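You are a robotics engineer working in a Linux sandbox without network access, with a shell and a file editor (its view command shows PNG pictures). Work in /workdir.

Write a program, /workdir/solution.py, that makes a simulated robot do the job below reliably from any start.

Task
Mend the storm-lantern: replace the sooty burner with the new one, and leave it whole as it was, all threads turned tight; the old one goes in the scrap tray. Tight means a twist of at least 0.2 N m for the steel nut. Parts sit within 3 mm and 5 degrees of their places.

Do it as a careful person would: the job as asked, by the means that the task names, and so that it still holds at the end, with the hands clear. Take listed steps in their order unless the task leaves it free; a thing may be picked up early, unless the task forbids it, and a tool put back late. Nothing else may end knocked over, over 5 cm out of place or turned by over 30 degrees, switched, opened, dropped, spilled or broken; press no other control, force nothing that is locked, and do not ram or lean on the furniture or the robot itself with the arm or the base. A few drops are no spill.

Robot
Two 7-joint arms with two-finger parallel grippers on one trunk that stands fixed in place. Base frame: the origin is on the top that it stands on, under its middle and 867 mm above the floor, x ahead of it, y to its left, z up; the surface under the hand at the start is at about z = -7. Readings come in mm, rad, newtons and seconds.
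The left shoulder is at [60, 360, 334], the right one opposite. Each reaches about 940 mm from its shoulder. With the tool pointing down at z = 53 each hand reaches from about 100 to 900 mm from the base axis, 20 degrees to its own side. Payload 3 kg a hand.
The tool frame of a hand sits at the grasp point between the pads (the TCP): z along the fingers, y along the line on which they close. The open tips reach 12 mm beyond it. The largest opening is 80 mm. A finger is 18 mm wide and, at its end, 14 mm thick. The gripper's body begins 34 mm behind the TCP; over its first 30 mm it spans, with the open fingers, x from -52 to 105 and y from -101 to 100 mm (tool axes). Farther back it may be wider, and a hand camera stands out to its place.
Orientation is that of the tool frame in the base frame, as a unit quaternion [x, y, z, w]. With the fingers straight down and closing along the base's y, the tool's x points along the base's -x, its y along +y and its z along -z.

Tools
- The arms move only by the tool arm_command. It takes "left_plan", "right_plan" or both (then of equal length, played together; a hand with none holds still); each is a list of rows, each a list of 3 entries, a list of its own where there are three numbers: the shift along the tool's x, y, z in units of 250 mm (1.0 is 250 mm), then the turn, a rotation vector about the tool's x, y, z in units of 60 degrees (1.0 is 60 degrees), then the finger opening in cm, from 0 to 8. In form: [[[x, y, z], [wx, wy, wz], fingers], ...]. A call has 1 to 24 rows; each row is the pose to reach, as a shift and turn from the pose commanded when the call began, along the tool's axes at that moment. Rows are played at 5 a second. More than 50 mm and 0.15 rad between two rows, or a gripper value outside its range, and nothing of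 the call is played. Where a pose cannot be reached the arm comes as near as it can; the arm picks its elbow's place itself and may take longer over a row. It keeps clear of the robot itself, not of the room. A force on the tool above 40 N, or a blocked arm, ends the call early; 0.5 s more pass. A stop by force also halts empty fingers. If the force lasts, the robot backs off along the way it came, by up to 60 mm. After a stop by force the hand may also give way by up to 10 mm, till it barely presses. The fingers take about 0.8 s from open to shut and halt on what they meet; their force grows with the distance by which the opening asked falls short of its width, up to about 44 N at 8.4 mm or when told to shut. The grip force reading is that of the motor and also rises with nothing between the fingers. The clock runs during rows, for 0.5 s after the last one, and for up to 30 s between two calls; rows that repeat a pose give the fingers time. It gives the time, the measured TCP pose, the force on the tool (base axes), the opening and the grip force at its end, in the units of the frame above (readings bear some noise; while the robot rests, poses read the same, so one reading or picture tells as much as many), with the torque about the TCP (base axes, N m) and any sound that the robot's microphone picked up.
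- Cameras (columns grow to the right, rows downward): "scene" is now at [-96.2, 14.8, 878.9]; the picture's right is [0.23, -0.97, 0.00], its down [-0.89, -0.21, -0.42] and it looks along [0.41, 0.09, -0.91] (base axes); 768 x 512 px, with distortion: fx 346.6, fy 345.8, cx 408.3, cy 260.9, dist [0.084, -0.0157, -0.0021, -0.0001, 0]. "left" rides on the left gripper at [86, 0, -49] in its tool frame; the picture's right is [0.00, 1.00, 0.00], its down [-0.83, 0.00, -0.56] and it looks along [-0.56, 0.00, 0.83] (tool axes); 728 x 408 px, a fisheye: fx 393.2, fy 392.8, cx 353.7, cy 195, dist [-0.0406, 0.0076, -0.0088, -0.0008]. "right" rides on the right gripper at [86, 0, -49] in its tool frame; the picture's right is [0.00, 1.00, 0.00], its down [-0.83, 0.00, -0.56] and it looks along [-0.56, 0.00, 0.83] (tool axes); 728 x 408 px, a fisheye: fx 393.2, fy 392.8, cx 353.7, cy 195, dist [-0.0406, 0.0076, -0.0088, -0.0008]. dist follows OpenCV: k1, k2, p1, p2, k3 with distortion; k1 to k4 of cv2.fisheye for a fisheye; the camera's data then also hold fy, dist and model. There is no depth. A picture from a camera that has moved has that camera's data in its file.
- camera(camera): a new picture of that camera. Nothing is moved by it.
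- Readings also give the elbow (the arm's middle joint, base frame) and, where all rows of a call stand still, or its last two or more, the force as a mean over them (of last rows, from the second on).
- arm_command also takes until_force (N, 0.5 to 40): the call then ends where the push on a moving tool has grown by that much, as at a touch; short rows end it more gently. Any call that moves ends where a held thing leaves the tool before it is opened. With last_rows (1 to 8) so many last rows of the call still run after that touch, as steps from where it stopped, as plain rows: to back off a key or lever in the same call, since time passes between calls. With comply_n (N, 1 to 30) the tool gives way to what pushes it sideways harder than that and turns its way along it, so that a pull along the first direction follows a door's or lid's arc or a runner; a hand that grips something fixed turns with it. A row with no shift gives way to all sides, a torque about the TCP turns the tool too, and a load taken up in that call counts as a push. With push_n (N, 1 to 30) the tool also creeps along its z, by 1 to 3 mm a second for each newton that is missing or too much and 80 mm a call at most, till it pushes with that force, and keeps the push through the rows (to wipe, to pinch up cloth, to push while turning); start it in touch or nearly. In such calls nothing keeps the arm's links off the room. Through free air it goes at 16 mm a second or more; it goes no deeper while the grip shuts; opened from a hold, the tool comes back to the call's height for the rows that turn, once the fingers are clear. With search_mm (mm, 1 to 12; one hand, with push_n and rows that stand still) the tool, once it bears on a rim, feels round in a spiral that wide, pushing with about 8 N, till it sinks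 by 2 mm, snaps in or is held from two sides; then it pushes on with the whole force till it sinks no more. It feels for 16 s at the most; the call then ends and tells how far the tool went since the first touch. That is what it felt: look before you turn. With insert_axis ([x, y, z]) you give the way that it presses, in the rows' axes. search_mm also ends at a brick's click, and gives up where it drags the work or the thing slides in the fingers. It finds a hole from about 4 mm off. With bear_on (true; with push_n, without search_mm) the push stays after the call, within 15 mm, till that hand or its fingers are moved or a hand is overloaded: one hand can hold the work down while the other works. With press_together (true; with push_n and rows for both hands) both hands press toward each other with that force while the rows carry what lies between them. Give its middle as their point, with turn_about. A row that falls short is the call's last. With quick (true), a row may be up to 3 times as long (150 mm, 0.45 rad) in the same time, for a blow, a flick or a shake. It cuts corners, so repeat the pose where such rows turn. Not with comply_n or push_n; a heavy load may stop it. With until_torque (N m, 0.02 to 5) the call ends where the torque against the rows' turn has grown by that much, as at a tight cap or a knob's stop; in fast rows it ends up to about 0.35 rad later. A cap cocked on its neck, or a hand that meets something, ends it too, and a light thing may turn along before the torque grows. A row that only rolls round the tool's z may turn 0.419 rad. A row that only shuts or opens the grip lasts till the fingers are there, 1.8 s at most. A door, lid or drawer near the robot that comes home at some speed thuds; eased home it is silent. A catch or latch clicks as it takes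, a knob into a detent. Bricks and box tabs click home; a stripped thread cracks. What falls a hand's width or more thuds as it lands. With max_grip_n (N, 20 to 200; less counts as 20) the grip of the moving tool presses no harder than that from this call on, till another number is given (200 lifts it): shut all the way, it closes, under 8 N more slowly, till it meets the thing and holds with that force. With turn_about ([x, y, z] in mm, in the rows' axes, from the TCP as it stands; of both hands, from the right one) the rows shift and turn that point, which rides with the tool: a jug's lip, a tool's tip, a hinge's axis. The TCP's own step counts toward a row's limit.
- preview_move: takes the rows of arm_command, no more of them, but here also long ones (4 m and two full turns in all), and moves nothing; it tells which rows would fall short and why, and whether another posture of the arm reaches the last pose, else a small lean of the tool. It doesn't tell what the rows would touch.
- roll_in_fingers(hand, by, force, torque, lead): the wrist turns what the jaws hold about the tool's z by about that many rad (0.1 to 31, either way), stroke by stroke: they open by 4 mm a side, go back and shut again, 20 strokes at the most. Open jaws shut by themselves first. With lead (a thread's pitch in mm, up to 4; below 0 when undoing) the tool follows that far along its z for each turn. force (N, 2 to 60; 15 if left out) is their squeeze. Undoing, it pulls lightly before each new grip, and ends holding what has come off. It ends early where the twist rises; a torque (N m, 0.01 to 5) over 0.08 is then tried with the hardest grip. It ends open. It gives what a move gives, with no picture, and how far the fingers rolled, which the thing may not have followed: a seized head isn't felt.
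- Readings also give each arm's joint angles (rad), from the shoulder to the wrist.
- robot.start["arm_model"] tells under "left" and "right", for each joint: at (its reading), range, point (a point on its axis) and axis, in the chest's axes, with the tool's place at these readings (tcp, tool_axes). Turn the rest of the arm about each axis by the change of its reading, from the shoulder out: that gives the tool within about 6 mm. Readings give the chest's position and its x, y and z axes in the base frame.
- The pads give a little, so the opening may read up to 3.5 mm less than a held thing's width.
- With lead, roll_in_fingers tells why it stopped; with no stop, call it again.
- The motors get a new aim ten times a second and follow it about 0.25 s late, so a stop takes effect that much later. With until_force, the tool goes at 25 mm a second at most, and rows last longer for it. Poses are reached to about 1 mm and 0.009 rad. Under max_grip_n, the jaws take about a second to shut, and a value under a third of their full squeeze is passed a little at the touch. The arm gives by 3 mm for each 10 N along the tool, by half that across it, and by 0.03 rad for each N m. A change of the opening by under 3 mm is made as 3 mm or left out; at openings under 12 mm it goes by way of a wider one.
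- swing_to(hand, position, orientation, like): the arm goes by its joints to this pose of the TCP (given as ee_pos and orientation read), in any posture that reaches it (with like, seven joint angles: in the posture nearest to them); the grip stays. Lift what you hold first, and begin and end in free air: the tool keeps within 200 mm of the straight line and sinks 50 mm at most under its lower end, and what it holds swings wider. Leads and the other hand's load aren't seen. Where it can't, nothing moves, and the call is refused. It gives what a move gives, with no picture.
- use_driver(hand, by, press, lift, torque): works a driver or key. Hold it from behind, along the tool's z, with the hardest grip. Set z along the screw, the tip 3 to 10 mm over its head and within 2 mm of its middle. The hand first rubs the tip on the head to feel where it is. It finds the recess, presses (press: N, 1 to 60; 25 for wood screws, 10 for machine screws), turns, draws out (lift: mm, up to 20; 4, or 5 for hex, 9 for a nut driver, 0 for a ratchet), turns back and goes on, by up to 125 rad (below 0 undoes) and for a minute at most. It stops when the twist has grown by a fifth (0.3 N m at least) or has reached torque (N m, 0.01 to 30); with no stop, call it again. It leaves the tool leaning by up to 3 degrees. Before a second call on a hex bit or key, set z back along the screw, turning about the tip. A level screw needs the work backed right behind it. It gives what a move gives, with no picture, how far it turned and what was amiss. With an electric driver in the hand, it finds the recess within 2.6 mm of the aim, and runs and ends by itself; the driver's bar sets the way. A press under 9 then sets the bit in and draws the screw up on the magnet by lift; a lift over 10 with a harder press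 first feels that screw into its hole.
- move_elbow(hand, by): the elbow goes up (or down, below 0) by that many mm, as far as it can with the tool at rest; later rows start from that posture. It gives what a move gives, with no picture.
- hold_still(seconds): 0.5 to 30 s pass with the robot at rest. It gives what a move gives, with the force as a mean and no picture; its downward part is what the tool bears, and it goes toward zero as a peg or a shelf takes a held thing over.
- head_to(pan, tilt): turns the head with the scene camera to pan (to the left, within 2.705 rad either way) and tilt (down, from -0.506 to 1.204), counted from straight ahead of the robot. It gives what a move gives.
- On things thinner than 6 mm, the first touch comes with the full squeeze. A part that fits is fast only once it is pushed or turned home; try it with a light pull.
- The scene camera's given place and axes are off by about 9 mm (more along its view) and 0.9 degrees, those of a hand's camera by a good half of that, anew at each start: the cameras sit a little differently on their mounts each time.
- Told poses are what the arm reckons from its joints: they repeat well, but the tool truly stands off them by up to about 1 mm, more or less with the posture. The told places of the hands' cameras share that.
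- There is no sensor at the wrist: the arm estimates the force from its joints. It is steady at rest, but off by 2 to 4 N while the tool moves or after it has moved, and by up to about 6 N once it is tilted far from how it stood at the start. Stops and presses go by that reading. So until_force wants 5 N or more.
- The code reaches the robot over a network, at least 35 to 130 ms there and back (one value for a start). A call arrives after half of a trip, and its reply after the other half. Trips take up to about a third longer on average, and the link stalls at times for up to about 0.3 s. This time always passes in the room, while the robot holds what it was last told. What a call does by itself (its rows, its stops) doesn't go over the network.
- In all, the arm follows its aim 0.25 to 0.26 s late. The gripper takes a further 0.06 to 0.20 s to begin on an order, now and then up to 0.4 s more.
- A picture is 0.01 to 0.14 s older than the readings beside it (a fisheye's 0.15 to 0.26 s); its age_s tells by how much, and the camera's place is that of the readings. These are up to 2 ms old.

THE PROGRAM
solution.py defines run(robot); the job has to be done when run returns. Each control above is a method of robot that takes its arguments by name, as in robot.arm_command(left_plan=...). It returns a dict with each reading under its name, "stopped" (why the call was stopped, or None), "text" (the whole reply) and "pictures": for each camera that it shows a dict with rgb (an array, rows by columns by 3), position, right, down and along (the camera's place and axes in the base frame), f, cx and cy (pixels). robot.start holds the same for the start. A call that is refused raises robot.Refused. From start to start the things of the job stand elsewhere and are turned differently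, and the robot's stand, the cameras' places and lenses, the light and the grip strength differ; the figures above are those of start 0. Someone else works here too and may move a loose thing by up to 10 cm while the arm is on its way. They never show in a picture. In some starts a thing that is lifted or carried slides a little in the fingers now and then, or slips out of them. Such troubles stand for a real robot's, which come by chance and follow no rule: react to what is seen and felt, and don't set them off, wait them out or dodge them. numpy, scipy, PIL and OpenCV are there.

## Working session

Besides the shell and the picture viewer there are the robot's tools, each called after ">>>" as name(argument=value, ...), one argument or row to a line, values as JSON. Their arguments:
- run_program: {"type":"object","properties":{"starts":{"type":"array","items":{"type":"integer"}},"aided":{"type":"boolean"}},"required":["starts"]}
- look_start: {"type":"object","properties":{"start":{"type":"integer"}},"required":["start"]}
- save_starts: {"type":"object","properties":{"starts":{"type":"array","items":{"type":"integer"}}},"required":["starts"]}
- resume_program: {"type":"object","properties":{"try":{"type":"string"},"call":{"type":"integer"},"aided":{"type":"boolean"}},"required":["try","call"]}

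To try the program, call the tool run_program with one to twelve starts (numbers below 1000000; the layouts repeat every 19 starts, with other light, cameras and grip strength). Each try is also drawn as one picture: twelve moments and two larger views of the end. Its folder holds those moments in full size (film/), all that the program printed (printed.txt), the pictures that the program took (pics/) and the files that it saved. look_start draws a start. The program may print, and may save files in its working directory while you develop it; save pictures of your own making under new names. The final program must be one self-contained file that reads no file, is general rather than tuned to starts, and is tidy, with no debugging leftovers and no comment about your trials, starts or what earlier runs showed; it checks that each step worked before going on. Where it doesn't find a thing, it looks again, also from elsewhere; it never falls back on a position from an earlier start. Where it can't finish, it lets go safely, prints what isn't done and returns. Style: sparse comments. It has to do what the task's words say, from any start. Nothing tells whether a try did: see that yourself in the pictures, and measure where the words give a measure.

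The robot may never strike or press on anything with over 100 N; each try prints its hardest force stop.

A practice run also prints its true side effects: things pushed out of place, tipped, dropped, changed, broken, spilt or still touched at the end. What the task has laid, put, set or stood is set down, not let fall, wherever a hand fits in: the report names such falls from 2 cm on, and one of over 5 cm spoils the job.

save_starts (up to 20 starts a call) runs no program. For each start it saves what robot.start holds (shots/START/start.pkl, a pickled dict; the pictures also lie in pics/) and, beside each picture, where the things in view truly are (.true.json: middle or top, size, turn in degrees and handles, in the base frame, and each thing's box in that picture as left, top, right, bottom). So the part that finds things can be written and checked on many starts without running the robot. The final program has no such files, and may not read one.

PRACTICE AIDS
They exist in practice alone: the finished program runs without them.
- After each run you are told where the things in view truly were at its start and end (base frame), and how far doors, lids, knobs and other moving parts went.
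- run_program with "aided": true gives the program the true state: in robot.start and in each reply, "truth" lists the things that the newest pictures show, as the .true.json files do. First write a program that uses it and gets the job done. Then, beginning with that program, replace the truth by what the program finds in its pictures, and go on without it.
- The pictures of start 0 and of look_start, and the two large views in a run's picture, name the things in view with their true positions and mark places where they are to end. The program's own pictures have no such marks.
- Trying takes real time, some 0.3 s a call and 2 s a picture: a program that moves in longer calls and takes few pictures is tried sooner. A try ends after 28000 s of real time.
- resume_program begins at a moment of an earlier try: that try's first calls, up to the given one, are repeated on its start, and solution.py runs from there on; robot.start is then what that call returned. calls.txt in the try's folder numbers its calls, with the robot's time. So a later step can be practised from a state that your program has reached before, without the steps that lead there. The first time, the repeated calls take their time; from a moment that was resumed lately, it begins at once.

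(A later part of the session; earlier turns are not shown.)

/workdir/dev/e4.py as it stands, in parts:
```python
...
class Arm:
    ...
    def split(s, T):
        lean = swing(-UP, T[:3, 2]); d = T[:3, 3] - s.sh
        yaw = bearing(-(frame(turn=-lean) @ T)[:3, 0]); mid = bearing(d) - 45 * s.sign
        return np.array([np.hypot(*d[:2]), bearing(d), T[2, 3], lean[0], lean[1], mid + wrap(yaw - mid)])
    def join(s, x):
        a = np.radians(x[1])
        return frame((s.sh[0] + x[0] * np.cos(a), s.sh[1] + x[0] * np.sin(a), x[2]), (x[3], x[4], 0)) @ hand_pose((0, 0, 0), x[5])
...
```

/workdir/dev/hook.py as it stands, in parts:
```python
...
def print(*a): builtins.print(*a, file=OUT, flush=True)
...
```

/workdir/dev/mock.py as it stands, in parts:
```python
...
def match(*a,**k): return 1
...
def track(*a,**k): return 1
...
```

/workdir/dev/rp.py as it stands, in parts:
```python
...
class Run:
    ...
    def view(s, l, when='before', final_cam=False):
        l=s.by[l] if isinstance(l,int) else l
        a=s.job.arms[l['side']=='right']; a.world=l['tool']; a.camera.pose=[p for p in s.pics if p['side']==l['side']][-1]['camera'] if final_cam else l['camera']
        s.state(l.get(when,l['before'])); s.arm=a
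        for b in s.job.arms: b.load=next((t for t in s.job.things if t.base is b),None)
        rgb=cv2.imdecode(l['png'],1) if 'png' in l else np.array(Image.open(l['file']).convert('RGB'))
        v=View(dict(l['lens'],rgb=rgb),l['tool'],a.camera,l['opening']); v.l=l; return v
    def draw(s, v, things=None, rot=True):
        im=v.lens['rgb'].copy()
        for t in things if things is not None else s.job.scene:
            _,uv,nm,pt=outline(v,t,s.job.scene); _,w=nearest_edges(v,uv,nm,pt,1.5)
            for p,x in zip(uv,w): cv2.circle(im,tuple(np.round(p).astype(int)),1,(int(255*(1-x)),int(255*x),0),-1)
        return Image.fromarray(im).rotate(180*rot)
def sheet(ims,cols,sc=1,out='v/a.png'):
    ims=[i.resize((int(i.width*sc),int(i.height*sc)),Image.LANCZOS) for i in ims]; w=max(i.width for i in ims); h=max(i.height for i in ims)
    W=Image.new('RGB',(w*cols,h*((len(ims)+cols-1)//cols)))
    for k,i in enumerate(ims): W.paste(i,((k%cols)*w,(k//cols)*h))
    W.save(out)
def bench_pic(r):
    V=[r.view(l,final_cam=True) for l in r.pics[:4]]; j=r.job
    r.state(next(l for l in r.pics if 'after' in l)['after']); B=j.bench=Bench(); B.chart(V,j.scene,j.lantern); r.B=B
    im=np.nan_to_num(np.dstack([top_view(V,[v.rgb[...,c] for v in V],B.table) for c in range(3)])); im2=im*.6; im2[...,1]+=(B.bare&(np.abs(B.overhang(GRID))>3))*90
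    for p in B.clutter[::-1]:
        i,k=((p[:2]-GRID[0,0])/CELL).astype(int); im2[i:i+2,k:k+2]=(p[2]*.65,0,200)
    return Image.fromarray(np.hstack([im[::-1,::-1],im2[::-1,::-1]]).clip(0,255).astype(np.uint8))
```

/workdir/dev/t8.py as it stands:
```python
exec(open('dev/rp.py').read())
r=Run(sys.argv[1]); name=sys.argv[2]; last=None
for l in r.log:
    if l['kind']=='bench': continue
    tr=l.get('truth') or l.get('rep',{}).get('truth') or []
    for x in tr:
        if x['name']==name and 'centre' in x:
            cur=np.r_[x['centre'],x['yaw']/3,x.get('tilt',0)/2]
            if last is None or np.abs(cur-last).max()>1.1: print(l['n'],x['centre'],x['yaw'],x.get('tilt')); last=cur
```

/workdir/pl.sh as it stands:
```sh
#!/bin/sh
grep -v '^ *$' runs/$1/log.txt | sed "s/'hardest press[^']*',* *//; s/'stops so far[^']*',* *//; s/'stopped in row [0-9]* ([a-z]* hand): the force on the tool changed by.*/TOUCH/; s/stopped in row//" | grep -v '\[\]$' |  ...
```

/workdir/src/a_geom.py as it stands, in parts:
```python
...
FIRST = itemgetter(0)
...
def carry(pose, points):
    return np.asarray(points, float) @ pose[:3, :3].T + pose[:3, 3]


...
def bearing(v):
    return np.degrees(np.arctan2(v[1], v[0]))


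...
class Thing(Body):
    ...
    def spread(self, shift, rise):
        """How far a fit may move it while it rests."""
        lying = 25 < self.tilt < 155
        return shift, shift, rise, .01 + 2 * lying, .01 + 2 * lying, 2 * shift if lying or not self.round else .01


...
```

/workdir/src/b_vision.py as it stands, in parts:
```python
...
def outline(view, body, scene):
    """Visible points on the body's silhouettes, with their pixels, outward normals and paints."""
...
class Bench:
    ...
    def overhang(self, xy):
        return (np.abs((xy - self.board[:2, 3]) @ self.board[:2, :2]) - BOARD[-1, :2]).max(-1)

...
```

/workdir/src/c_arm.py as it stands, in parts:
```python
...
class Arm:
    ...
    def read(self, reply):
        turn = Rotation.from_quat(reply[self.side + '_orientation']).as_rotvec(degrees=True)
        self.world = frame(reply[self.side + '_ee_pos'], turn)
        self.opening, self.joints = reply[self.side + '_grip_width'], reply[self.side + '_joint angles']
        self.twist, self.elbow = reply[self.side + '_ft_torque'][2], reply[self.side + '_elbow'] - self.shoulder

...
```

View /workdir/runs/019_start41/film.png

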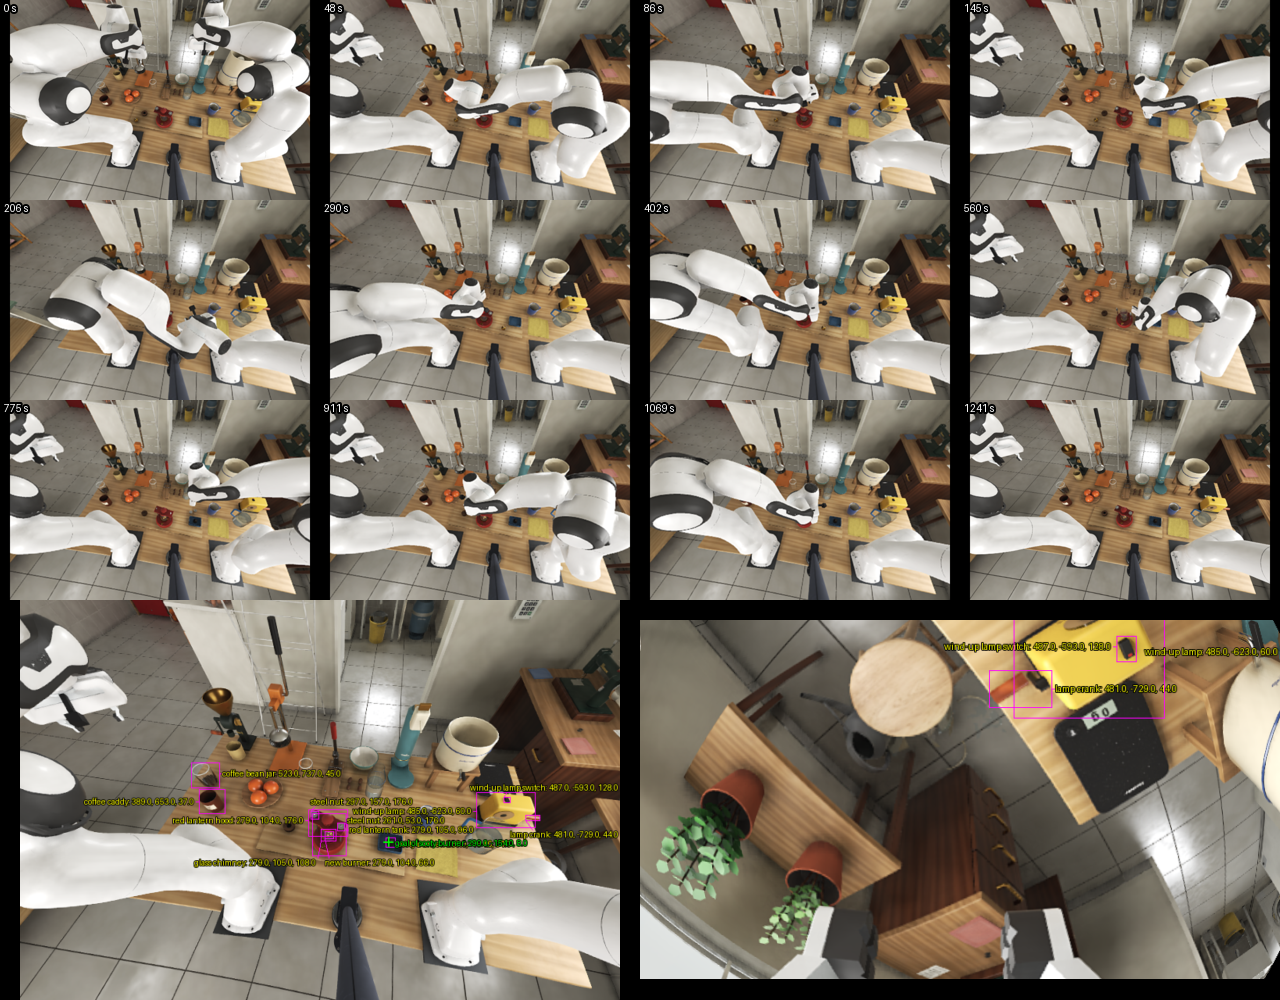

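```bash
cd /workdir && ./pl.sh 019_start42 230 | grep -n -m1 'turned in the fingers' ; ./pl.sh 019_start42 230 | awk '/turned in the fingers/ && !f {f=NR} {a[NR]=$0} END {for(i=f-8;i<f+60;i++) print a[i]}'
```

```text
91:Trying again: the nut has turned in the fingers
 462.6 watch #270 r lantern [222 191 100] err [-0.5 0.4 0.1] yaw -77 e0.8 s0.77 | nut [235 137 185] err [-0.3 0.8 0.1] s0.74 rel [-55.2 -0.1 185.7]
 469.3 grip #275 r [235. 137.8 193.3] off [0.3 -0. 0.2] yaw -32 lean 0 w 26.2 gf 28.3 f [0. 0.1 0.3] elb 635 nut [235 137 185] err [-0.3 0.8 0.1]
 472.6 turn 296 w 26.2 tz -0.05 [(100, -77), (15, 11), (186, -162)]
 478.6 watch #280 r lantern [222 191 100] err [-0.4 0.7 0.1] yaw -77 e0.8 s0.77 | nut [235 137 186] err [-0.1 1.1 -0.] s0.75 rel [-55.2 -0.1 186.6]
 483.6 grip #283 r [234.4 138.1 194.3] off [-0.5 -0. 0.3] yaw -32 lean 0 w 25.8 gf 28.6 f [-0.6 0.9 0.4] elb 634 nut [235 137 186] err [-0.1 1.1 -0.]
 486.9 turn 296 w 25.8 tz -0.09 [(100, -77), (15, 11), (187, 132)]
 504.2 swing r [0.9 -0.5 0. 2.8 0. 0.9 -1.2] [279 -79 255] 
 506.2 watch #293 r nut [280 -80 79] err [1.9 -3.2 13.9] tilt 72/1 s0.47 rel [-3.2 -0. -1.7]
Trying again: the nut has turned in the fingers
Trying again: there is no room for the nut
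 506.2 watch #294 r nut [280 -80 79] err [1.7 -3.1 15.4] tilt 85/1 s0.47 rel [-3.8 0. -1.6]
Trying again: the nut has turned in the fingers
Trying again: there is no room for the nut
 506.2 watch #295 r nut [280 -80 79] err [1.7 -2.9 15.7] tilt 88/1 s0.45 rel [-3.9 -0. -1.4]
Trying again: the nut has turned in the fingers
 525.7 watch #297 r nut [279 -79 75] err [1.6 -2.3 15.3] tilt 88/3 s0.42 rel [-4.3 -0. -1.1]
 529.4 #299 right [279.4 -78.5 30.4] f [0.3, 0.6, 2.1] [TOUCH
Trying again: something lies under the nut
 539.9 watch #303 r nut [280 -80 75] err [-0.1 -2.2 15.5] tilt 89/4 s0.45 rel [-4.4 -0. -1.1]
 543.3 #305 right [280.4 -78.1 33.4] f [-0.9, 1.0, 0.3] [TOUCH
Trying again: something lies under the nut
 554.3 watch #309 r nut [280 -80 72] err [-1.7 -2.3 15.3] tilt 89/3 s0.30 rel [-3.7 -0. 2.3]
 559.8 #311 right [281.6 -77.8 33.2] f [-0.4, -0.2, 0.9] [TOUCH
Trying again: something lies under the nut
 571.0 watch #315 r nut [281 -80 76] err [-3.7 -1.4 20.4] tilt 169/3 s0.45 rel [3.4 0. 5.2]
Trying again: the nut has turned in the fingers
Trying again: there is no room for the nut
 577.2 watch #317 r nut [280 -80 76] err [-3.3 -1.7 6.4] tilt 42/2 s0.40 rel [-1.8 -0. 5.3]
Trying again: the nut has turned in the fingers
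 588.8 watch #322 r nut [300 -165 84] err [-0.1 2.7 7.1] tilt 92/46 s0.48 rel [-1.8 -0. 5.7]
 592.8 #324 right [300. -150.7 31.5] f [-2.0, 1.4, 0.9] [TOUCH
Trying again: something lies under the nut
 599.6 watch #328 r nut [281 -164 84] err [-0.3 2.6 6.7] tilt 90/44 s0.45 rel [-2.3 -0. 6.]
 603.7 #330 right [275.5 -152.5 31.3] f [-1.8, 1.0, 0.6] [TOUCH
 606.2 find #333 1 s0.68 nut [285 -175 15] err [0.9 0.4 -1.1]
 606.2 watch #333 r nut [285 -175 15] err [0.9 0.4 -1.1] s0.68
Trying again: the nut is not where it was
 617.5 swing r [0.5 -0.5 -1.2 1.9 -0.4 1.5 0.1] [379 -770 449] 
 626.7 find #341 1 s0.69 nut [285 -175 15] err [0.7 -0.7 -0.]
 626.7 located #341 nut [285 -175 15] err [0.7 -0.7 -0.] s0.69
 626.7 DONE #341 unscrew ['nut'] real 1197
 639.0 swing l [0.5 -0.5 -1.2 1.9 -0.4 1.4 0.1] [380 770 449] 
 648.0 watch #350 r lantern [222 191 100] err [0.1 -0. 0.1] yaw -77 e0.6 s0.80 | hood [222 191 180] err [0.1 0.2 0.] yaw -77 e0.6 s0.82 rel [0.2 -0. 167.7]
 649.5 watch #352 r lantern [222 191 100] err [0.2 -0. 0.1] yaw -77 e0.4 s0.79 | hood [222 191 180] err [0.1 0.5 -0.1] yaw -77 e0.6 s0.79 rel [0.6 -0.1 167.5]
 655.0 grip #355 r [222.6 191.2 174.5] off [0.5 -0.3 -0.4] yaw 103 lean 10 w 65.4 gf 24.2 f [-0.5 0.8 1.] elb 619 hood [223 191 180] err [-0.9 0.5 -0.1] yaw -77 e0.6
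 666.6 swing r [1. -0.5 -0.1 2.7 -0. 1.1 -2.8] [280 -99 276] 
 668.8 watch #364 r hood [280 -100 100] err [-0.1 0.7 -0.9] yaw 30 e0.1 s0.70 rel [-0.6 -0. -0.2]
 673.2 #366 right [280.6 -99.9 23.2] f [0.3, 1.2, 0.7] [TOUCH
 675.9 watch #369 r hood [280 -101 29] err [0.2 1. -0.4] yaw 30 e-0.1 s0.72
 675.9 DONE #369 remove ['hood'] real 1269
 683.0 watch #373 r lantern [222 191 100] err [0.1 0.7 0.2] yaw -77 e0.7 s0.59 | chimney [222 191 112] err [0. 0.6 0.3] s0.61 rel [-0.2 0.1 150.8]
 685.4 watch #375 r lantern [222 191 100] err [-0.5 -0. 0.] yaw -77 e0.5 s0.60 | chimney [222 191 112] err [-0.3 0.1 -0.3] s0.59 rel [0.1 -0.2 150.4]
 692.0 grip #378 r [221.4 190.9 152.] off [-0.3 -0.2 0.3] yaw 74 lean 10 w 55.1 gf 16.7 f [-0.7 0.1 0.9] elb 613 chimney [222 191 112] err [-0.3 0.1 -0.3]
 703.3 watch #385 r chimney [360 200 124] err [-0.3 0.5 -0.] s0.54 rel [-1.2 0.2 -5.6]
 708.2 #387 right [360. 199.9 94.1] f [-0.1, -0.4, 1.9] [TOUCH
 710.9 watch #390 r chimney [360 200 54] err [-0.2 -0.3 -0.] s0.65
 710.9 DONE #390 remove ['chimney'] real 1317
 718.6 watch #395 r lantern [222 191 100] err [0.3 0.3 0.1] yaw -77 e0.7 s0.78 | sooty burner [222 191 69] err [1.7 -0.7 -4.4] s0.43 rel [-1.3 -1.1 66.2]
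 720.8 watch #397 r lantern [222 191 100] err [0.2 -0.1 -0.] yaw -77 e0.7 s0.71 | sooty burner [222 191 69] err [0.7 -0.3 -1.] s0.50 rel [-0.3 -0.4 69.7]
 727.9 grip #402 r [222.4 190.7 76.6] off [-0.3 0. -0.4] yaw 140 lean 0 w 33.1 gf 25.0 f [-1.2 -0.2 2.7] elb 572 sooty burner [222 191 69] err [0.7 -0.3 -1.]
 735.7 watch #409 r scrap tray [214 4 19] err [-0.2 -0.3 0.4] yaw -108 e-0.0 s0.70 | sooty burner [213 3 107] err [0. 0.6 -0.2] s0.66 rel [-0.8 0. -1.3]
 740.1 #411 right [214.2 4.2 42.2] f [-0.7, 0.1, 1.0] [TOUCH
 742.6 watch #414 r sooty burner [213 4 35] err [1.1 0.2 -1.] s0.64
 742.6 DONE #414 scrap [] real 1349
 751.0 watch #419 r new burner [379 60 22] err [0.5 1. -1.] s0.70
 757.8 grip #424 r [379.6 60.8 29.7] off [0.1 -0.2 -0.3] yaw 90 lean 0 w 33.1 gf 24.2 f [-0.1 0.9 0.8] elb 567 new burner [380 60 22] err [-0.5 1. -1.]
 766.0 swing r [1.2 0.1 0.1 2.1 -0. 0.9 -1.2] [222 191 269] 
 767.0 watch #432 r lantern [222 191 100] err [0.3 -0. 0.1] yaw -77 e0.6 s0.68 | new burner [222 190 231] err [-0.1 0.9 -0.6] tilt 1/0 s0.64 rel [-0.2 -0. -0.3]
```

```bash
cd /workdir && cat > dev/sh.py <<'EOF'
exec(open('dev/rp.py').read())
r=Run(sys.argv[1]); ims=[]
crop='c' in sys.argv
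for n in [int(a) for a in sys.argv[2:] if a.isdigit()]:
    n=min(r.by,key=lambda k:abs(k-n)); v=r.view(n,'after'); a,b=Image.fromarray(v.lens['rgb']).rotate(180),r.draw(v)
    if crop: a,b=[x.crop((254,40,494,220)).resize((720,540),Image.LANCZOS) for x in (a,b)]
    ims+=[a,b]
sheet(ims,2,1)
EOF
python3 dev/sh.py 019_start42 293 c; python3 dev/t8.py 019_start42 'steel nut' | sed -n '1,1p'; python3 - <<'EOF'
import os; os.chdir('/workdir')
exec(open('dev/rp.py').read())
r=Run('019_start42')
for l in r.log:
    if l['kind']=='call' and 283<=l['n']<=300:
        rep=l['rep']; print(l['n'],rep['right_ee_pos'],rep['right_grip_width'],rep['right_finger_force'],[(x['centre'],x.get('tilt')) for x in rep.get('truth',[]) if x['name']=='steel nut'])
EOF
```

```text
1 [213.0, 244.0, 180.0] -79.0 0
283 [234.4, 138.1, 194.3] 25.8 28.6 [([301.0, -20.0, 15.0], 0), ([235.0, 137.0, 186.0], 0)]
284 [234.7, 138.2, 195.2] 25.8 27.0 [([301.0, -20.0, 15.0], 0), ([235.0, 137.0, 187.0], 0)]
285 [234.7, 138.0, 213.1] 25.8 27.6 [([301.0, -20.0, 15.0], 0), ([234.0, 137.0, 205.0], 0)]
287 [235.0, 138.5, 226.0] 25.8 27.1 [([301.0, -20.0, 15.0], 0), ([235.0, 138.0, 215.0], 0)]
288 [279.9, -79.7, 225.7] 25.8 27.1 [([301.0, -20.0, 15.0], 0), ([279.0, -80.0, 214.0], 0)]
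289 [280.1, -79.9, 256.0] 25.8 26.8 [([301.0, -20.0, 15.0], 0), ([279.0, -80.0, 245.0], 0)]
292 [279.7, -79.4, 93.6] 25.5 26.3 [([301.0, -20.0, 15.0], 0), ([280.0, -80.0, 79.0], 1)]
296 [278.8, -78.2, 89.6] 25.5 26.2 [([301.0, -20.0, 15.0], 0), ([279.0, -79.0, 75.0], 3)]
298 [279.3, -78.7, 44.5] 25.5 26.5 [([301.0, -20.0, 15.0], 0), ([280.0, -80.0, 30.0], 5)]
299 [279.4, -78.5, 30.4] 25.5 26.3 [([301.0, -20.0, 15.0], 0), ([280.0, -80.0, 16.0], 4)]
300 [279.0, -78.6, 50.1] 25.5 25.7 [([301.0, -20.0, 15.0], 0), ([279.0, -80.0, 35.0], 4)]
```

View /workdir/v/a.png

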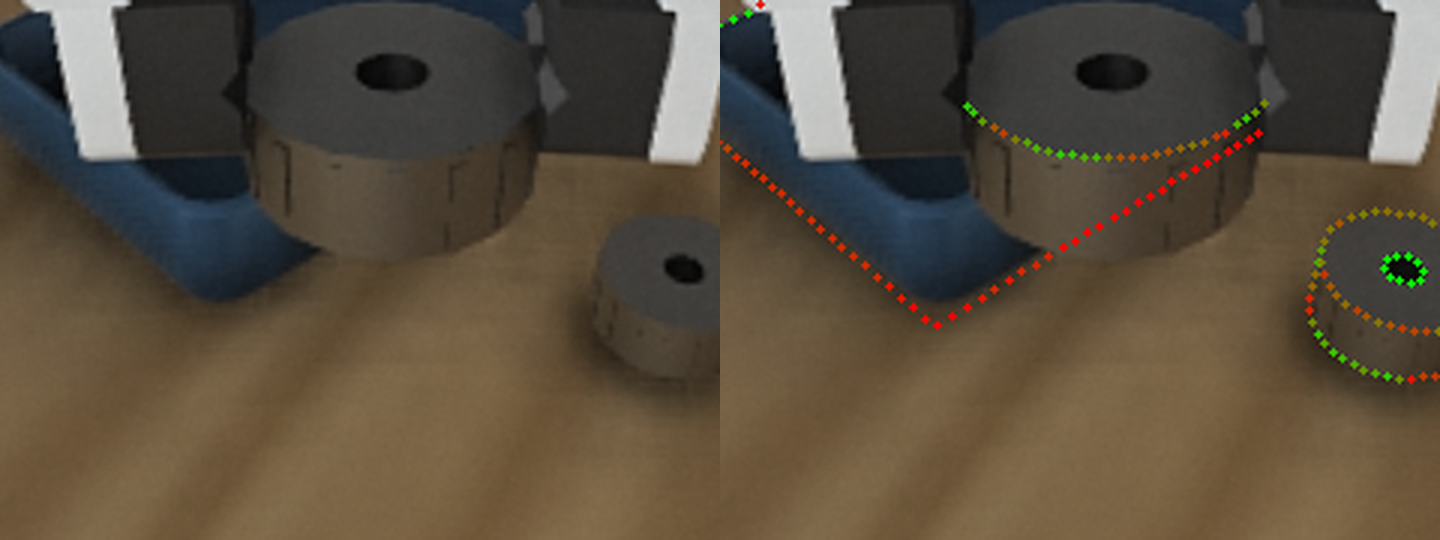

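```bash
cd /workdir && cat > dev/ctx.sh <<'EOF'
#!/bin/bash
cd /workdir; ./pl.sh $1 ${5:-200} | awk -v p="$2" -v b=$3 -v e=$4 '$0 ~ p && !f {f=NR} {a[NR]=$0} END {for(i=f-b;i<=f+e;i++) print a[i]}'
EOF
chmod +x dev/ctx.sh; dev/ctx.sh 019_start42 'left the fingers' 4 12; ./pl.sh 019_start42 | grep -E 'Trying|review' | tail -n +15; echo; dev/ctx.sh 019_start45 'lies under' 3 5; echo; dev/ctx.sh 019_start43 'not where' 5 4; echo; dev/ctx.sh 019_start46 'Trying' 5 5; echo; dev/ctx.sh 019_start47 'Trying' 3 2;  dev/ctx.sh 019_start47 'come free' 6 5
```

```text
1028.6 swing l [1.2 -0.1 -0.1 2.2 0.2 0.8 -0.6] [285 -163 380] 
1031.6 watch #600 l nut [285 -175 15] err [0.9 0.8 1.] s0.82
1036.5 grip #603 l [285.7 -173.9 24.2] off [-0.2 0.3 0.2] yaw -90 lean 20 w 25.8 gf 25.4 f [-1.3 -1. 2.] elb 540 nut [285 -175 15] err [0.9 0.8 1.]
1038.4 #604 left [285.3 -174.2 41.8] f [-0.9, -0.8, 0.9] [' 6 (left hand): the held thing left the tool; the commanded pose is now the measured one']
Trying again: the nut left the fingers
1044.5 find #610 1 s0.67 nut [285 -176 15] err [0.3 -0.3 -0.1]
1044.5 located #610 nut [285 -176 15] err [0.3 -0.3 -0.1] s0.67
1050.0 watch #613 l nut [285 -176 15] err [0.5 1.4 1.] s0.81
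1057.1 grip #618 l [285.9 -174.6 24.2] off [0.4 0. 0.2] yaw -90 lean 20 w 25.8 gf 24.9 f [-1.4 -1.2 0.5] elb 539 nut [285 -175 15] err [0.5 0.4 1.]
1065.2 watch #623 l lantern [222 192 100] err [-0.5 -0.4 0.1] yaw -77 e-0.2 s0.62 | nut [233 139 241] err [1.8 -3. 1.4] tilt 3/0 s0.54 rel [3.4 0.2 2.]
1066.9 watch #625 l lantern [222 192 100] err [-0.9 0.2 0.1] yaw -77 e-0.1 s0.54 | nut [231 141 209] err [0.7 -0.6 0.2] tilt 2/3 s0.75 rel [1.2 0.1 3.9]
1071.5 #629 left [233.8 138. 212.8] f [-0.5, 0.4, 0.7] [TOUCH
1072.6 watch #631 l lantern [222 192 100] err [-0.4 -0. 0.1] yaw -77 e0.0 s0.57 | nut [233 139 210] err [-0.1 -0.1 0.4] tilt 0/1 s0.76 rel [1. 0.1 4.]
1077.3 #635 left [234.4 139.1 213.2] f [-0.9, 0.5, 0.7] [TOUCH
1078.4 watch #637 l lantern [222 192 100] err [-0.4 -0. 0.1] yaw -77 e-0.0 s0.55 | nut [233 139 210] err [-0.2 0. 0.] s0.76 rel [1. 0.1 4.]
1086.4 watch #644 l lantern [222 192 100] err [-0.1 -0.6 0.] yaw -77 e0.1 s0.59 | nut [234 138 186] err [1. -0.6 1.1] s0.76 rel [-55.6 -0.6 187.8]
1098.2 swing l [0.5 -0.9 0.5 2.9 0.4 1. 1.5] [235 136 260] 
Trying again: the nut left the fingers
Trying again: a pose was out of reach
Trying again: a pose was out of reach
Trying again: the nut has not followed its thread
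1460.2 review #935 new burner [217 192 69] err [-0.1 -0.7 -0.2] s0.47
1460.2 review #936 new burner [217 192 69] err [-0.7 -0.2 -0.2] s0.47

 478.6 swing l [1. -0.1 -0. 2.4 0. 0.8 -1.1] [320 -59 255] 
 480.7 watch #275 l nut [320 -60 68] err [-0.4 -0.1 -0.3] tilt 1/0 s0.82 rel [-0.8 0. 1.]
 484.7 #277 left [320.4 -59.9 11.8] f [-1.2, -0.7, -0.8] [TOUCH
Trying again: something lies under the nut
 496.0 watch #283 l nut [360 60 68] err [-0.3 -0.1 -0.3] s0.77 rel [-1.1 -0. 1.2]
 500.4 #285 left [359.8 60.4 6.8] f [-0.5, 0.4, 0.7] [TOUCH
 503.0 watch #288 l nut [359 60 -2] err [0.4 0.4 -0.4] s0.70
 503.0 DONE #288 unscrew ['nut'] real 928
 507.1 watch #292 l lantern [226 -185 93] err [0.1 0.3 -0.7] yaw -68 e0.2 s0.68 | hood [226 -185 173] err [0.3 0.1 -1.] yaw -68 e-0.1 s0.68 rel [-0.3 -0.1 167.4]

 736.1 watch #447 r lantern [256 31 95] err [0.1 -1. 0.1] yaw -116 e0.7 s0.57 | chimney [255 31 125] err [0.5 -0.8 0.1] tilt 0/1 s0.48 rel [-0.7 0.2 -0.6]
 744.9 watch #454 r lantern [256 31 95] err [0.6 -0.6 0.1] yaw -116 e0.5 s0.57 | chimney [256 30 107] err [0.7 0.7 -0.5] s0.56 rel [0.1 -0.1 150.1]
 744.9 DONE #454 install ['chimney'] real 1315
 753.0 find #459 1 s0.24 hood [420 -131 15] err [8.9 14.6 -4.4] yaw -120 e0.3
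 753.0 watch #459 r hood [420 -131 15] err [19.8 31.3 -0.3] yaw -120 e0.0 s0.08
Trying again: the hood is not where it was
 762.5 find #464 1 s0.82 hood [420 -131 15] err [0.2 0.1 -0.2] yaw -120 e0.3
 762.5 located #464 hood [420 -131 15] err [0.2 0.1 -0.2] yaw -120 e0.3 s0.82
 772.1 swing r [0.5 -0.5 -1.2 1.9 -0.5 1.4 0.1] [380 -770 449] 
 781.0 swing l [1. 0.2 -0.1 1.7 0. 1.3 -1.2] [420 -130 400] 

 303.0 turn 296 w 26.1 tz 0.05 [(97, -91), (182, 178), (177, -91)]
 308.9 watch #175 l lantern [276 39 97] err [0.8 0.2 -0.5] yaw -91 e0.2 s0.67 | nut [277 94 182] err [0.5 0.4 0.3] s0.69 rel [55.2 0.1 186.6]
 315.4 grip #180 l [277.6 94.4 190.] off [0.1 -0. -0.3] yaw -244 lean 0 w 26.4 gf 26.3 f [-0.7 0. 1.9] elb 646 nut [277 94 182] err [0.5 0.4 0.3]
 318.8 turn 296 w 26.4 tz -0.07 [(97, -91), (183, 113), (177, -91)]
 333.1 #187 left [320.8 200.5 127.] f [-0.9, 1.8, 0.0] [' 5 (left hand): the force on the tool passed its limit at 73 N (the readings are from after the ']
Trying again: 5 (left hand): the force on the tool passed its limit at 73 N (the readings are from after the stop); the commanded pose is now the measured one
 346.1 watch #192 l nut [400 240 73] err [0.8 0.2 -0.6] s0.62 rel [-0.5 0. 0.]
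 350.6 #194 left [399.9 240.2 10.1] f [-1.5, 0.2, 2.2] [TOUCH
 353.1 watch #197 l nut [400 240 2] err [0.4 -0.1 -0.1] s0.58
 353.1 DONE #197 unscrew ['nut'] real 640
 365.2 swing l [1.4 -0.4 -0.3 2.3 -0.1 1.2 -3.3] [274 -15 380] 

 289.6 grip #160 l [195.8 -80.8 190.7] off [0.2 0.7 -0.4] yaw -266 lean 0 w 26.5 gf 29.2 f [-0.8 -0.1 -1.1] elb 652 nut [195 -82 184] err [0.6 0.5 -0.9]
 292.6 turn 260 w 26.5 tz 0.01 [(98, -66), (185, 112), (178, -66)]
 304.0 #165 left [331.7 -364.5 346.1] f [-0.7, 0.7, -0.1] ['left hand out of reach, approached as far as the arm can: row 12 (row 12: the arm is stretched; short by 18.0 ']
Trying again: a pose was out of reach
 309.4 watch #168 l nut [339 -380 83] err [0.4 -0.1 -1.2] tilt 1/0 s0.84 rel [0.8 -0. -0.6]
 314.0 #170 left [340. -381.2 19.5] f [-1.2, -0.2, -0.1] [TOUCH
 485.7 watch #272 l nut [299 -381 13] err [0.8 0.5 -0.7] s0.70
 485.7 DONE #272 unscrew ['nut'] real 925
 489.2 watch #276 l lantern [217 -132 98] err [0.3 0.2 -0.9] yaw -66 e0.3 s0.77 | hood [217 -132 178] err [0.3 0.1 0.] yaw -66 e0.3 s0.81 rel [-0.1 0.1 168.7]
 490.7 watch #278 l lantern [217 -132 98] err [0.6 0.6 -1.] yaw -66 e0.4 s0.81 | hood [217 -132 178] err [0.5 0.5 -0.4] yaw -66 e0.5 s0.82 rel [-0. 0.2 168.3]
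 497.6 grip #283 l [217. -131.6 172.] off [-0.5 -0.1 -0.6] yaw -65 lean 30 w 65.1 gf 28.3 f [1. -0.1 -0.9] elb 589 hood [217 -132 178] err [0.5 0.5 -0.4] yaw -66 e0.5
 505.4 watch #289 l lantern [217 -132 98] err [0.5 0.7 -1.] yaw -66 e0.4 s0.80 | hood [216 -132 178] err [0.7 0.5 -0.6] yaw -66 e0.4 s0.81 rel [0.2 0.8 168.1]
Trying again: the hood did not come free
 506.9 watch #291 l lantern [217 -132 98] err [0.6 0.7 -1.] yaw -66 e0.4 s0.83 | hood [216 -132 178] err [0.8 0.5 -0.3] yaw -66 e0.4 s0.83 rel [0.2 0.8 168.3]
 508.3 watch #293 l lantern [217 -132 98] err [0.7 0.7 -1.] yaw -66 e0.4 s0.80 | hood [216 -132 178] err [0.9 0.5 -0.5] yaw -66 e0.4 s0.81 rel [0.2 0.8 168.2]
 513.3 grip #296 l [216.4 -131.7 172.6] off [-0.5 -0.2 0.1] yaw -65 lean 30 w 65.1 gf 28.1 f [0. -0.8 -0.9] elb 589 hood [216 -132 178] err [0.9 0.5 -0.5] yaw -66 e0.4
 521.5 watch #302 l lantern [217 -132 98] err [1.6 0.6 -1.] yaw -66 e0.6 s0.74 | hood [217 -132 178] err [0.2 0.6 -0.2] yaw -66 e0.3 s0.81 rel [0.6 1.3 168.5]
Trying again: the hood did not come free
```

```bash
cd /workdir && python3 - <<'EOF'
exec(open('dev/rp.py').read())
r=Run('019_start47'); v=r.view(285); j=r.job; L=j.lantern
print(match([v],L,j.scene), len(outline(v,L,j.scene)[0])); a=r.draw(v)
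print(track([v],L,L.spread(3,.1),j.scene))
b=bench_pic(r).crop((360,0,720,135)).resize((720,270))
sheet([Image.fromarray(v.lens['rgb']).rotate(180),a,b,Image.open('runs/019_start47/pics/000_scene.png').resize((612,408))],2)
EOF
dev/ctx.sh 019_start49 'Trying' 3 40 190
```

```text
0.0 0
0.0
 134.0 located #77 scrap tray [309 -89 18] err [0.8 -0.2 3.8] yaw -84 e0.6 s0.83
 134.0 DONE #77 get_bearings [] real 198
 140.4 #79 right [369.5 279. 389.7] f [-0.2, 0.1, -0.5] ['right hand out of reach, approached as far as the arm can: row 10 (row 10: the arm is stretched; short by 6.0 ']
Trying again: a pose was out of reach
 150.7 swing r [0.5 -0.5 -1.2 1.9 -0.4 1.5 0.1] [380 -769 450] 
 160.6 swing l [0.7 -0.6 -0.5 2.3 -0.1 1.7 -2.7] [377 316 419] 
 164.0 watch #89 l new burner [366 315 14] err [-0.4 -0.2 0.2] tilt 120/121 s0.64
 169.2 grip #93 l [362.9 313.8 15.9] off [-0.1 -0.7 0.2] yaw -174 lean 20 w 33.0 gf 29.8 f [-1.8 0.9 1.] elb 607 new burner [367 314 14] err [-1.4 0.8 0.2] tilt 120/121
 185.3 watch #99 l new burner [277 262 99] err [0. -0.8 -0.4] tilt 53/52 s0.55 rel [12.8 -0. 2.]
 189.6 #101 left [279.4 260.5 25.3] f [0.2, 0.0, 0.8] [TOUCH
 192.1 watch #104 l new burner [279 266 28] err [0.2 0.1 0.1] tilt 52/53 s0.61
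Trying again: the new burner has moved
 204.9 watch #110 l new burner [279 266 28] err [-0.4 0.4 -0.3] tilt 52/53 s0.42
 209.6 grip #113 l [281. 264.9 25.] off [0.6 -0. -0.9] yaw -220 lean 18 w 33.5 gf 30.5 f [-1.1 -0.2 0.4] elb 631 new burner [279 267 28] err [-0.4 -0.6 -0.3] tilt 52/53
 214.6 watch #116 l new burner [278 262 97] err [0.3 -0.3 0.8] tilt 50/52 s0.56 rel [-11.1 0.1 -5.5]
 218.9 #118 left [278.9 260.6 25.3] f [-0.3, 0.6, 1.2] [TOUCH
 221.4 watch #121 l new burner [277 262 28] err [-0. -0.6 -0.3] tilt 51/53 s0.44
 235.0 swing l [0.5 -0.5 -1.2 1.9 -0.4 1.5 0.1] [379 770 449] 
 246.6 watch #130 r new burner [277 262 28] err [0.2 -0.6 -0.3] tilt 52/53 s0.69
 253.8 grip #135 r [279.5 260.2 26.3] off [0.3 -0.1 0.4] yaw -29 lean 2 w 33.5 gf 30.9 f [1.1 -0.2 0.5] elb 498 new burner [277 261 28] err [0.2 0.4 -0.3] tilt 52/53
 265.7 watch #141 r new burner [280 260 100] err [-0.4 0.1 -0.1] tilt 2/1 s0.75 rel [9.6 0.1 -7.3]
 270.1 #143 right [280.4 259.7 27.] f [1.3, 1.4, 0.7] [TOUCH
 272.6 watch #146 r new burner [280 260 30] err [0. 0.1 -0.7] s0.73
 272.6 DONE #146 prepare [] real 388
 282.0 swing r [1.1 -0.1 0.1 2.2 0. 1.1 1.8] [249 108 359] 
 283.8 watch #153 r lantern [260 55 100] err [0.4 -0.4 -0.6] yaw -79 e0.1 s0.65 | nut [250 109 180] err [-0.1 -0.4 -0.2] s0.77 rel [55. -0. 181.1]
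 290.3 grip #158 r [250.1 108.3 187.4] off [0.2 -0.3 -0.4] yaw -35 lean 0 w 25.5 gf 37.8 f [-1.2 -2.2 0.7] elb 641 nut [250 109 180] err [-0.1 -0.4 -0.2]
 293.6 turn 296 w 25.5 tz -0.05 [(100, -79), (181, -143), (180, -79)]
 301.1 watch #163 r lantern [261 55 100] err [-0.6 -0.4 -0.6] yaw -79 e0.1 s0.65 | nut [250 109 181] err [-0.1 -0.4 -0.4] s0.74 rel [55. -0. 181.9]
 306.0 grip #166 r [249.9 108.8 189.] off [0. 0.2 0.4] yaw -35 lean 0 w 25.8 gf 27.4 f [1.2 0.5 0.7] elb 641 nut [250 109 181] err [-0.1 -0.4 -0.4]
 309.5 turn 296 w 25.8 tz 0.16 [(100, -79), (182, 153), (180, -79)]
 315.5 watch #171 r lantern [261 55 100] err [-0.7 -0.3 -0.6] yaw -79 e0.1 s0.66 | nut [250 109 182] err [-0.3 -0.3 -0.6] s0.75 rel [55. 0. 182.7]
 321.3 grip #175 r [249.7 109.1 189.9] off [-0. 0.4 0.5] yaw -35 lean 0 w 26.0 gf 29.7 f [0.2 -0.2 0.] elb 641 nut [250 109 182] err [-0.3 -0.3 -0.6]
 324.6 turn 296 w 26.0 tz -0.08 [(100, -79), (182, 89), (180, -79)]
 330.7 watch #180 r lantern [261 55 100] err [-0.5 -0.2 -0.6] yaw -79 e0.2 s0.65 | nut [250 109 182] err [-0.2 -0.3 0.3] s0.74 rel [55. 0. 183.6]
 337.4 grip #185 r [250. 108.7 190.] off [0.2 -0. -0.3] yaw -35 lean 0 w 26.2 gf 29.7 f [0.3 -0.4 -0.5] elb 640 nut [250 109 182] err [-0.2 -0.3 0.3]
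 340.8 turn 296 w 26.2 tz -0.08 [(100, -79), (183, 25), (180, -79)]
 349.5 swing r [0.7 0. 0.5 2.3 -0. 0.8 1.8] [249 108 226] 
 349.5 watch #191 r lantern [260 55 100] err [0.2 -0.4 -0.6] yaw -79 e0.2 s0.66 | nut [250 109 183] err [-0.4 -0.4 0.1] s0.75 rel [55. -0. 184.4]
 354.4 grip #194 r [249.3 108.7 190.8] off [-0.3 0.1 -0.3] yaw -35 lean 0 w 26.2 gf 28.4 f [-0.6 0.6 0.9] elb 641 nut [250 109 183] err [-0.4 -0.4 0.1]
 357.8 turn 296 w 26.2 tz 0.02 [(100, -79), (184, -38), (180, -79)]
 363.9 watch #199 r lantern [260 55 100] err [0.4 -0.2 -0.7] yaw -79 e0.3 s0.65 | nut [249 109 184] err [0.6 -0.4 -0.2] s0.73 rel [54.9 -0.1 185.2]
 370.9 grip #204 r [250. 108.4 192.2] off [0.4 -0.2 0.4] yaw -35 lean 0 w 26.2 gf 29.8 f [0.1 0.8 1.9] elb 641 nut [249 109 184] err [0.6 -0.4 -0.2]
 374.2 turn 296 w 26.2 tz 0.18 [(100, -79), (185, -103), (180, -79)]
```

View /workdir/v/a.png

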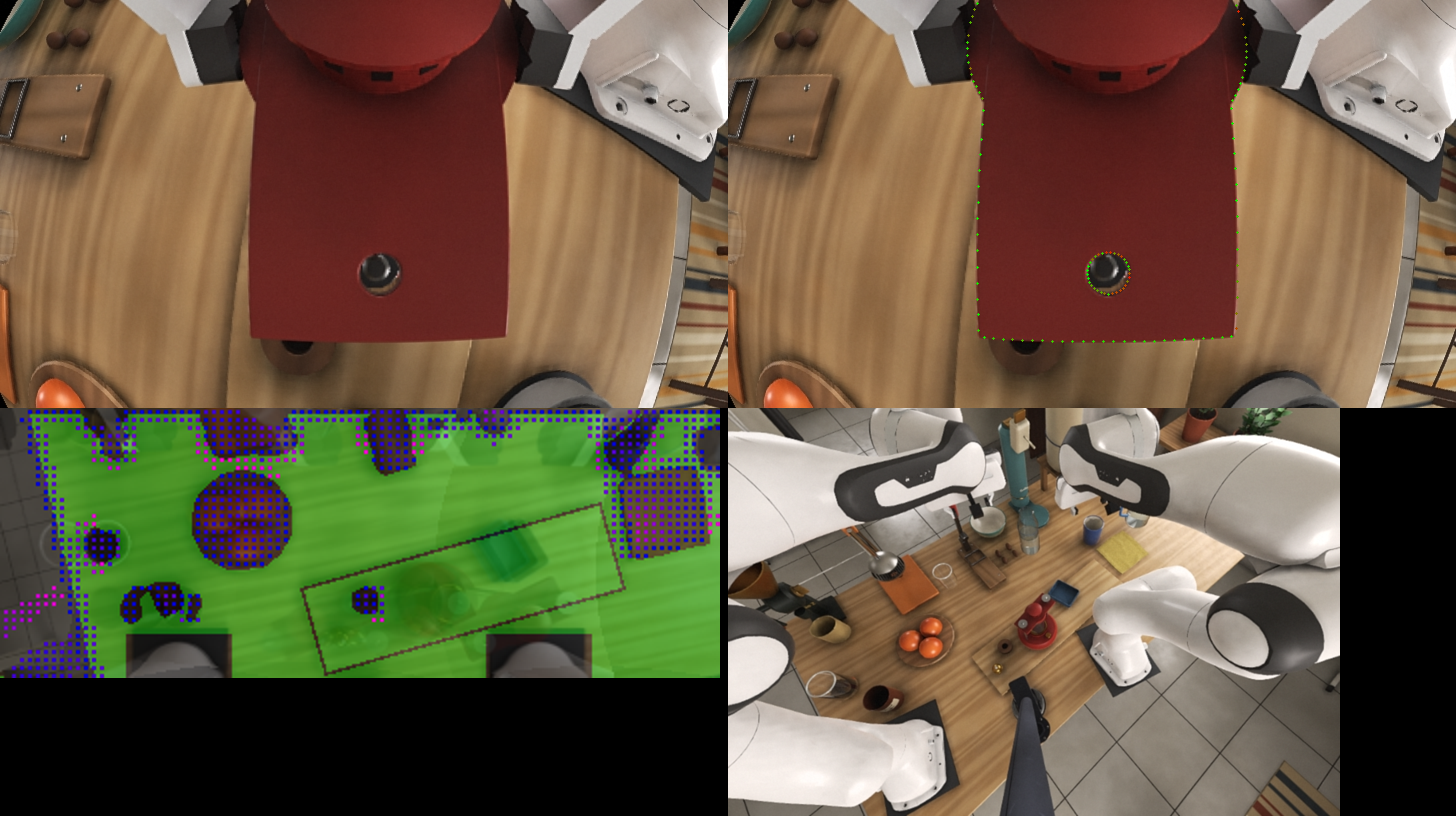

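```bash
cd /workdir && dev/ctx.sh 019_start49 'passed its limit' 4 26 170 | grep -v Trying; cat dev/t6.py
```

```text
 556.5 watch #314 r lantern [260 55 100] err [0. -0.7 -0.6] yaw -79 e0.6 s0.73 | nut [271 1 186] err [0.2 -0.7 -0.7] s0.74 rel [-55.2 -0.1 186.6]
 561.4 grip #317 r [271.3 0.6 193.5] off [0.1 0.3 0.2] yaw -43 lean 0 w 26.2 gf 29.7 f [-1.1 -0.2 1.3] elb 657 nut [271 1 186] err [0.2 -0.7 -0.7]
 564.8 turn 296 w 26.2 tz -0.27 [(100, -79), (6, 48), (186, 129)]
 582.3 watch #326 r nut [380 240 75] err [0.3 0.8 -0.2] s0.65 rel [-0.5 -0. 0.3]
 586.6 #328 right [379.3 239.5 13.6] f [-0.8, -0.8, 0.4] [' 11 (right hand): the force on the tool passed its limit at 40 N (the readings are from after th']
 596.7 watch #333 r nut [379 240 76] err [1.4 0.1 -1.2] s0.71 rel [-0.7 -0. 0.4]
 601.0 #335 right [379.8 240.5 13.4] f [2.3, -0.6, 1.7] [' 12 (right hand): the force on the tool passed its limit at 40 N (the readings are from after th']
 617.9 swing r [1. 0.5 0.1 1.3 -0.1 1.4 -2.5] [380 260 395] 
 620.9 watch #343 r nut [380 260 76] err [-0.3 0.2 -0.5] s0.74 rel [-0.5 -0. 0.4]
 625.6 #345 right [381.1 260.8 13.5] f [-1.6, -0.2, 1.8] [TOUCH
 628.1 watch #348 r nut [381 261 6] err [-0.8 -0.4 -1.] s0.59
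 628.1 DONE #348 unscrew ['nut'] real 1110
 636.1 watch #353 r lantern [260 55 100] err [0.6 -0.6 -0.7] yaw -79 e0.4 s0.78 | hood [260 55 180] err [0.6 -0.3 -0.5] yaw -79 e0.5 s0.81 rel [0.3 -0.1 167.9]
 637.6 watch #355 r lantern [260 55 100] err [0.7 -0.6 -0.7] yaw -79 e0.4 s0.78 | hood [260 55 180] err [0.8 0.1 -0.5] yaw -79 e0.6 s0.81 rel [0.6 -0.2 167.9]
 643.5 grip #359 r [260.8 54.8 173.9] off [0. -0.3 -0.6] yaw 102 lean 0 w 65.0 gf 29.1 f [-1. -0.1 0.1] elb 649 hood [261 55 180] err [-0.2 0.1 -0.5] yaw -79 e0.6
 655.2 #365 right [481.5 -40.4 164.1] f [0.2, -0.2, -0.1] [' 10 (right hand): the force on the tool passed its limit at 53 N (the readings are from after th']
 663.4 #369 right [486. -34.6 153.1] f [-1.5, 0.9, 3.5] [' 10 (right hand): the force on the tool passed its limit at 76 N (the readings are from after th']
 672.8 watch #374 r hood [479 -42 89] err [0.4 0.1 -0.1] yaw -90 e-0.1 s0.74 rel [-0.2 -0. -0.7]
 677.2 #376 right [479.2 -42.5 13.4] f [0.1, 1.6, 3.4] [TOUCH
 679.8 watch #379 r hood [479 -43 20] err [0.3 0.5 -0.7] yaw -90 e-0.4 s0.80
 679.8 DONE #379 remove ['hood'] real 1189
 687.7 watch #384 r lantern [260 55 100] err [0.4 -0.5 -0.6] yaw -79 e0.6 s0.59 | chimney [260 55 111] err [0.5 -0.2 0.1] s0.63 rel [0.2 -0.1 150.5]
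 690.2 watch #386 r lantern [260 55 100] err [-0. -0.6 -0.7] yaw -79 e0.4 s0.58 | chimney [260 55 111] err [0.1 -0.5 0.1] s0.60 rel [0.1 -0.2 150.5]
 697.5 grip #390 r [260. 54.4 156.7] off [-0.1 -0.1 -0.4] yaw 60 lean 0 w 55.8 gf 18.6 f [1.5 -0.2 -0.6] elb 645 chimney [260 55 111] err [0.1 -0.5 0.1]
 710.1 watch #397 r chimney [380 100 122] err [0.6 -0.1 -0.4] s0.55 rel [0.1 -0. -0.4]
 715.3 #399 right [380.2 99.9 98.9] f [0.5, -0.7, -1.3] [TOUCH
 718.0 watch #402 r chimney [380 100 53] err [-0.2 -0. 0.5] s0.73
exec(open('dev/rp.py').read())
np.set_printoptions(precision=2, suppress=True, linewidth=200)
r=Run(sys.argv[1]); want=list(map(int,sys.argv[2:]))
for l in r.log:
    if l['kind']=='call' and l['n'] in want:
        a=r.job.arms[l['side']=='right']; a.read(l['rep']); c,f,o=a.posture(a.world); ax=a.world[:3,2]
        print(l['n'],a.world[:3,3].round(),'axis',ax,'q',np.array(a.joints),'elb',np.round(l['rep'][l['side']+'_elbow']),'model c',(c+a.shoulder).round(),'span %.0f q6 %.2f'%(norm(c),np.arctan2(f@o,f@ax)),'strain %.1f'%a.strain(a.world))
```

```bash
cd /workdir && python3 - <<'EOF'
exec(open('dev/rp.py').read())
import re,json
for s in range(38,50):
    r=Run(f'019_start{s}'); B=r.job.bench; T={}
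    for l in r.log:
        for x in l.get('truth') or l.get('rep',{}).get('truth') or []:
            if 'centre' in x: T.setdefault(x['name'],x)
    skip=('lantern','burner','chimney','steel nut','scrap','board','cloth','lever','switch','crank','button','pecan')
    L=sorted([(float(B.overhang(np.array(x['centre'][:2]))),n,x) for n,x in T.items() if not any(k in n for k in skip)],key=FIRST)
    print(s,B.board[:2,3],'%.0f'%bearing(B.board[:2,0]),' '.join('%s:%.0f'%(n[:11],d)+str(carry(inv(B.board),x['centre'])[:2].astype(int)) for d,n,x in L[:4]))
print({n:x.get('size') for d,n,x in L[:12]})
for l in r.log:
    if l['kind']=='call' and (l['rep']['stopped'] or '') and l['n'] in (101,143,328,345,376): print(l['n'],[t for t in l['rep']['text'].split('\n') if 'press' in t or 'stopped' in t])
EOF
```

```text
38 [240. 140.] -12 orange half:121[170 430] mug:161[ 248 -352] water jug:230[ 211 -539] soda bottle:259[347 -94]
39 [244. -84.] 0 orange half:94[145 404] mug:140[ 228 -379] soda bottle:237[ 325 -120] water jug:256[ 194 -566]
40 [ 232. -116.] 1 orange half:114[188 423] mug:147[ 234 -362] water jug:237[ 190 -547] soda bottle:255[ 343 -108]
41 [272.  92.] -4 mug:87[ 172 -396] orange half:132[219 353] soda bottle:202[ 289 -147] filter tap:220[ 307 -486]
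42 [232. 112.] 2 mug:103[ 191 -397] orange half:104[191 388] soda bottle:228[ 315 -151] filter tap:237[ 325 -491]
43 [264. 100.] -1 orange half:80[152 389] mug:86[ 151 -396] soda bottle:188[ 275 -150] filter tap:198[ 285 -490]
44 [284. -44.] 11 mug:90[ 146 -400] orange half:132[219 348] soda bottle:184[ 272 -154] filter tap:191[ 278 -494]
45 [ 212. -104.] 7 mug:113[ 201 -396] orange half:177[265 353] soda bottle:236[ 324 -149] filter tap:247[ 334 -489]
46 [268. 108.] 7 orange half:80[149 389] mug:87[ 148 -397] soda bottle:185[ 272 -150] filter tap:194[ 282 -491]
47 [ 236. -208.] 16 mug:93[ 180 -397] orange half:119[207 388] filter tap:223[ 310 -494] soda bottle:224[ 312 -155]
48 [ 236. -104.] 3 orange half:69[157 359] mug:116[ 183 -426] soda bottle:211[ 299 -175] coffee cadd:228[ 80 537]
49 [248. 148.] 6 orange half:66[153 371] mug:105[ 178 -414] soda bottle:207[ 294 -163] filter tap:228[ 316 -503]
{'orange half': [74.0, 74.0, 37.0], 'mug': [118.0, 78.0, 92.0], 'soda bottle': [80.0, 76.0, 200.0], 'filter tap': None, 'coffee caddy': [72.0, 68.0, 85.0], 'nut cracker': [80.0, 240.0, 75.0], 'tumbler': [68.0, 65.0, 85.0], 'water jug': [147.0, 95.0, 150.0], 'pressing cup': None, 'coffee bean jar': [74.0, 72.0, 100.0], 'filter top': [184.0, 184.0, 110.0], 'soda maker': [132.0, 206.0, 330.0]}
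101 ["stopped in row 11 (left hand): the force on the tool changed by as much as was asked; the commanded pose now lies on the row's line, as far along as the tool got"]
143 ["stopped in row 12 (right hand): the force on the tool changed by as much as was asked; the commanded pose now lies on the row's line, as far along as the tool got"]
328 ['stopped in row 11 (right hand): the force on the tool passed its limit at 40 N (the readings are from after the stop); the commanded pose is now the measured one']
345 ["stopped in row 13 (right hand): the force on the tool changed by as much as was asked; the commanded pose now lies on the row's line, as far along as the tool got"]
376 ["stopped in row 12 (right hand): the force on the tool changed by as much as was asked; the commanded pose now lies on the row's line, as far along as the tool got"]
```

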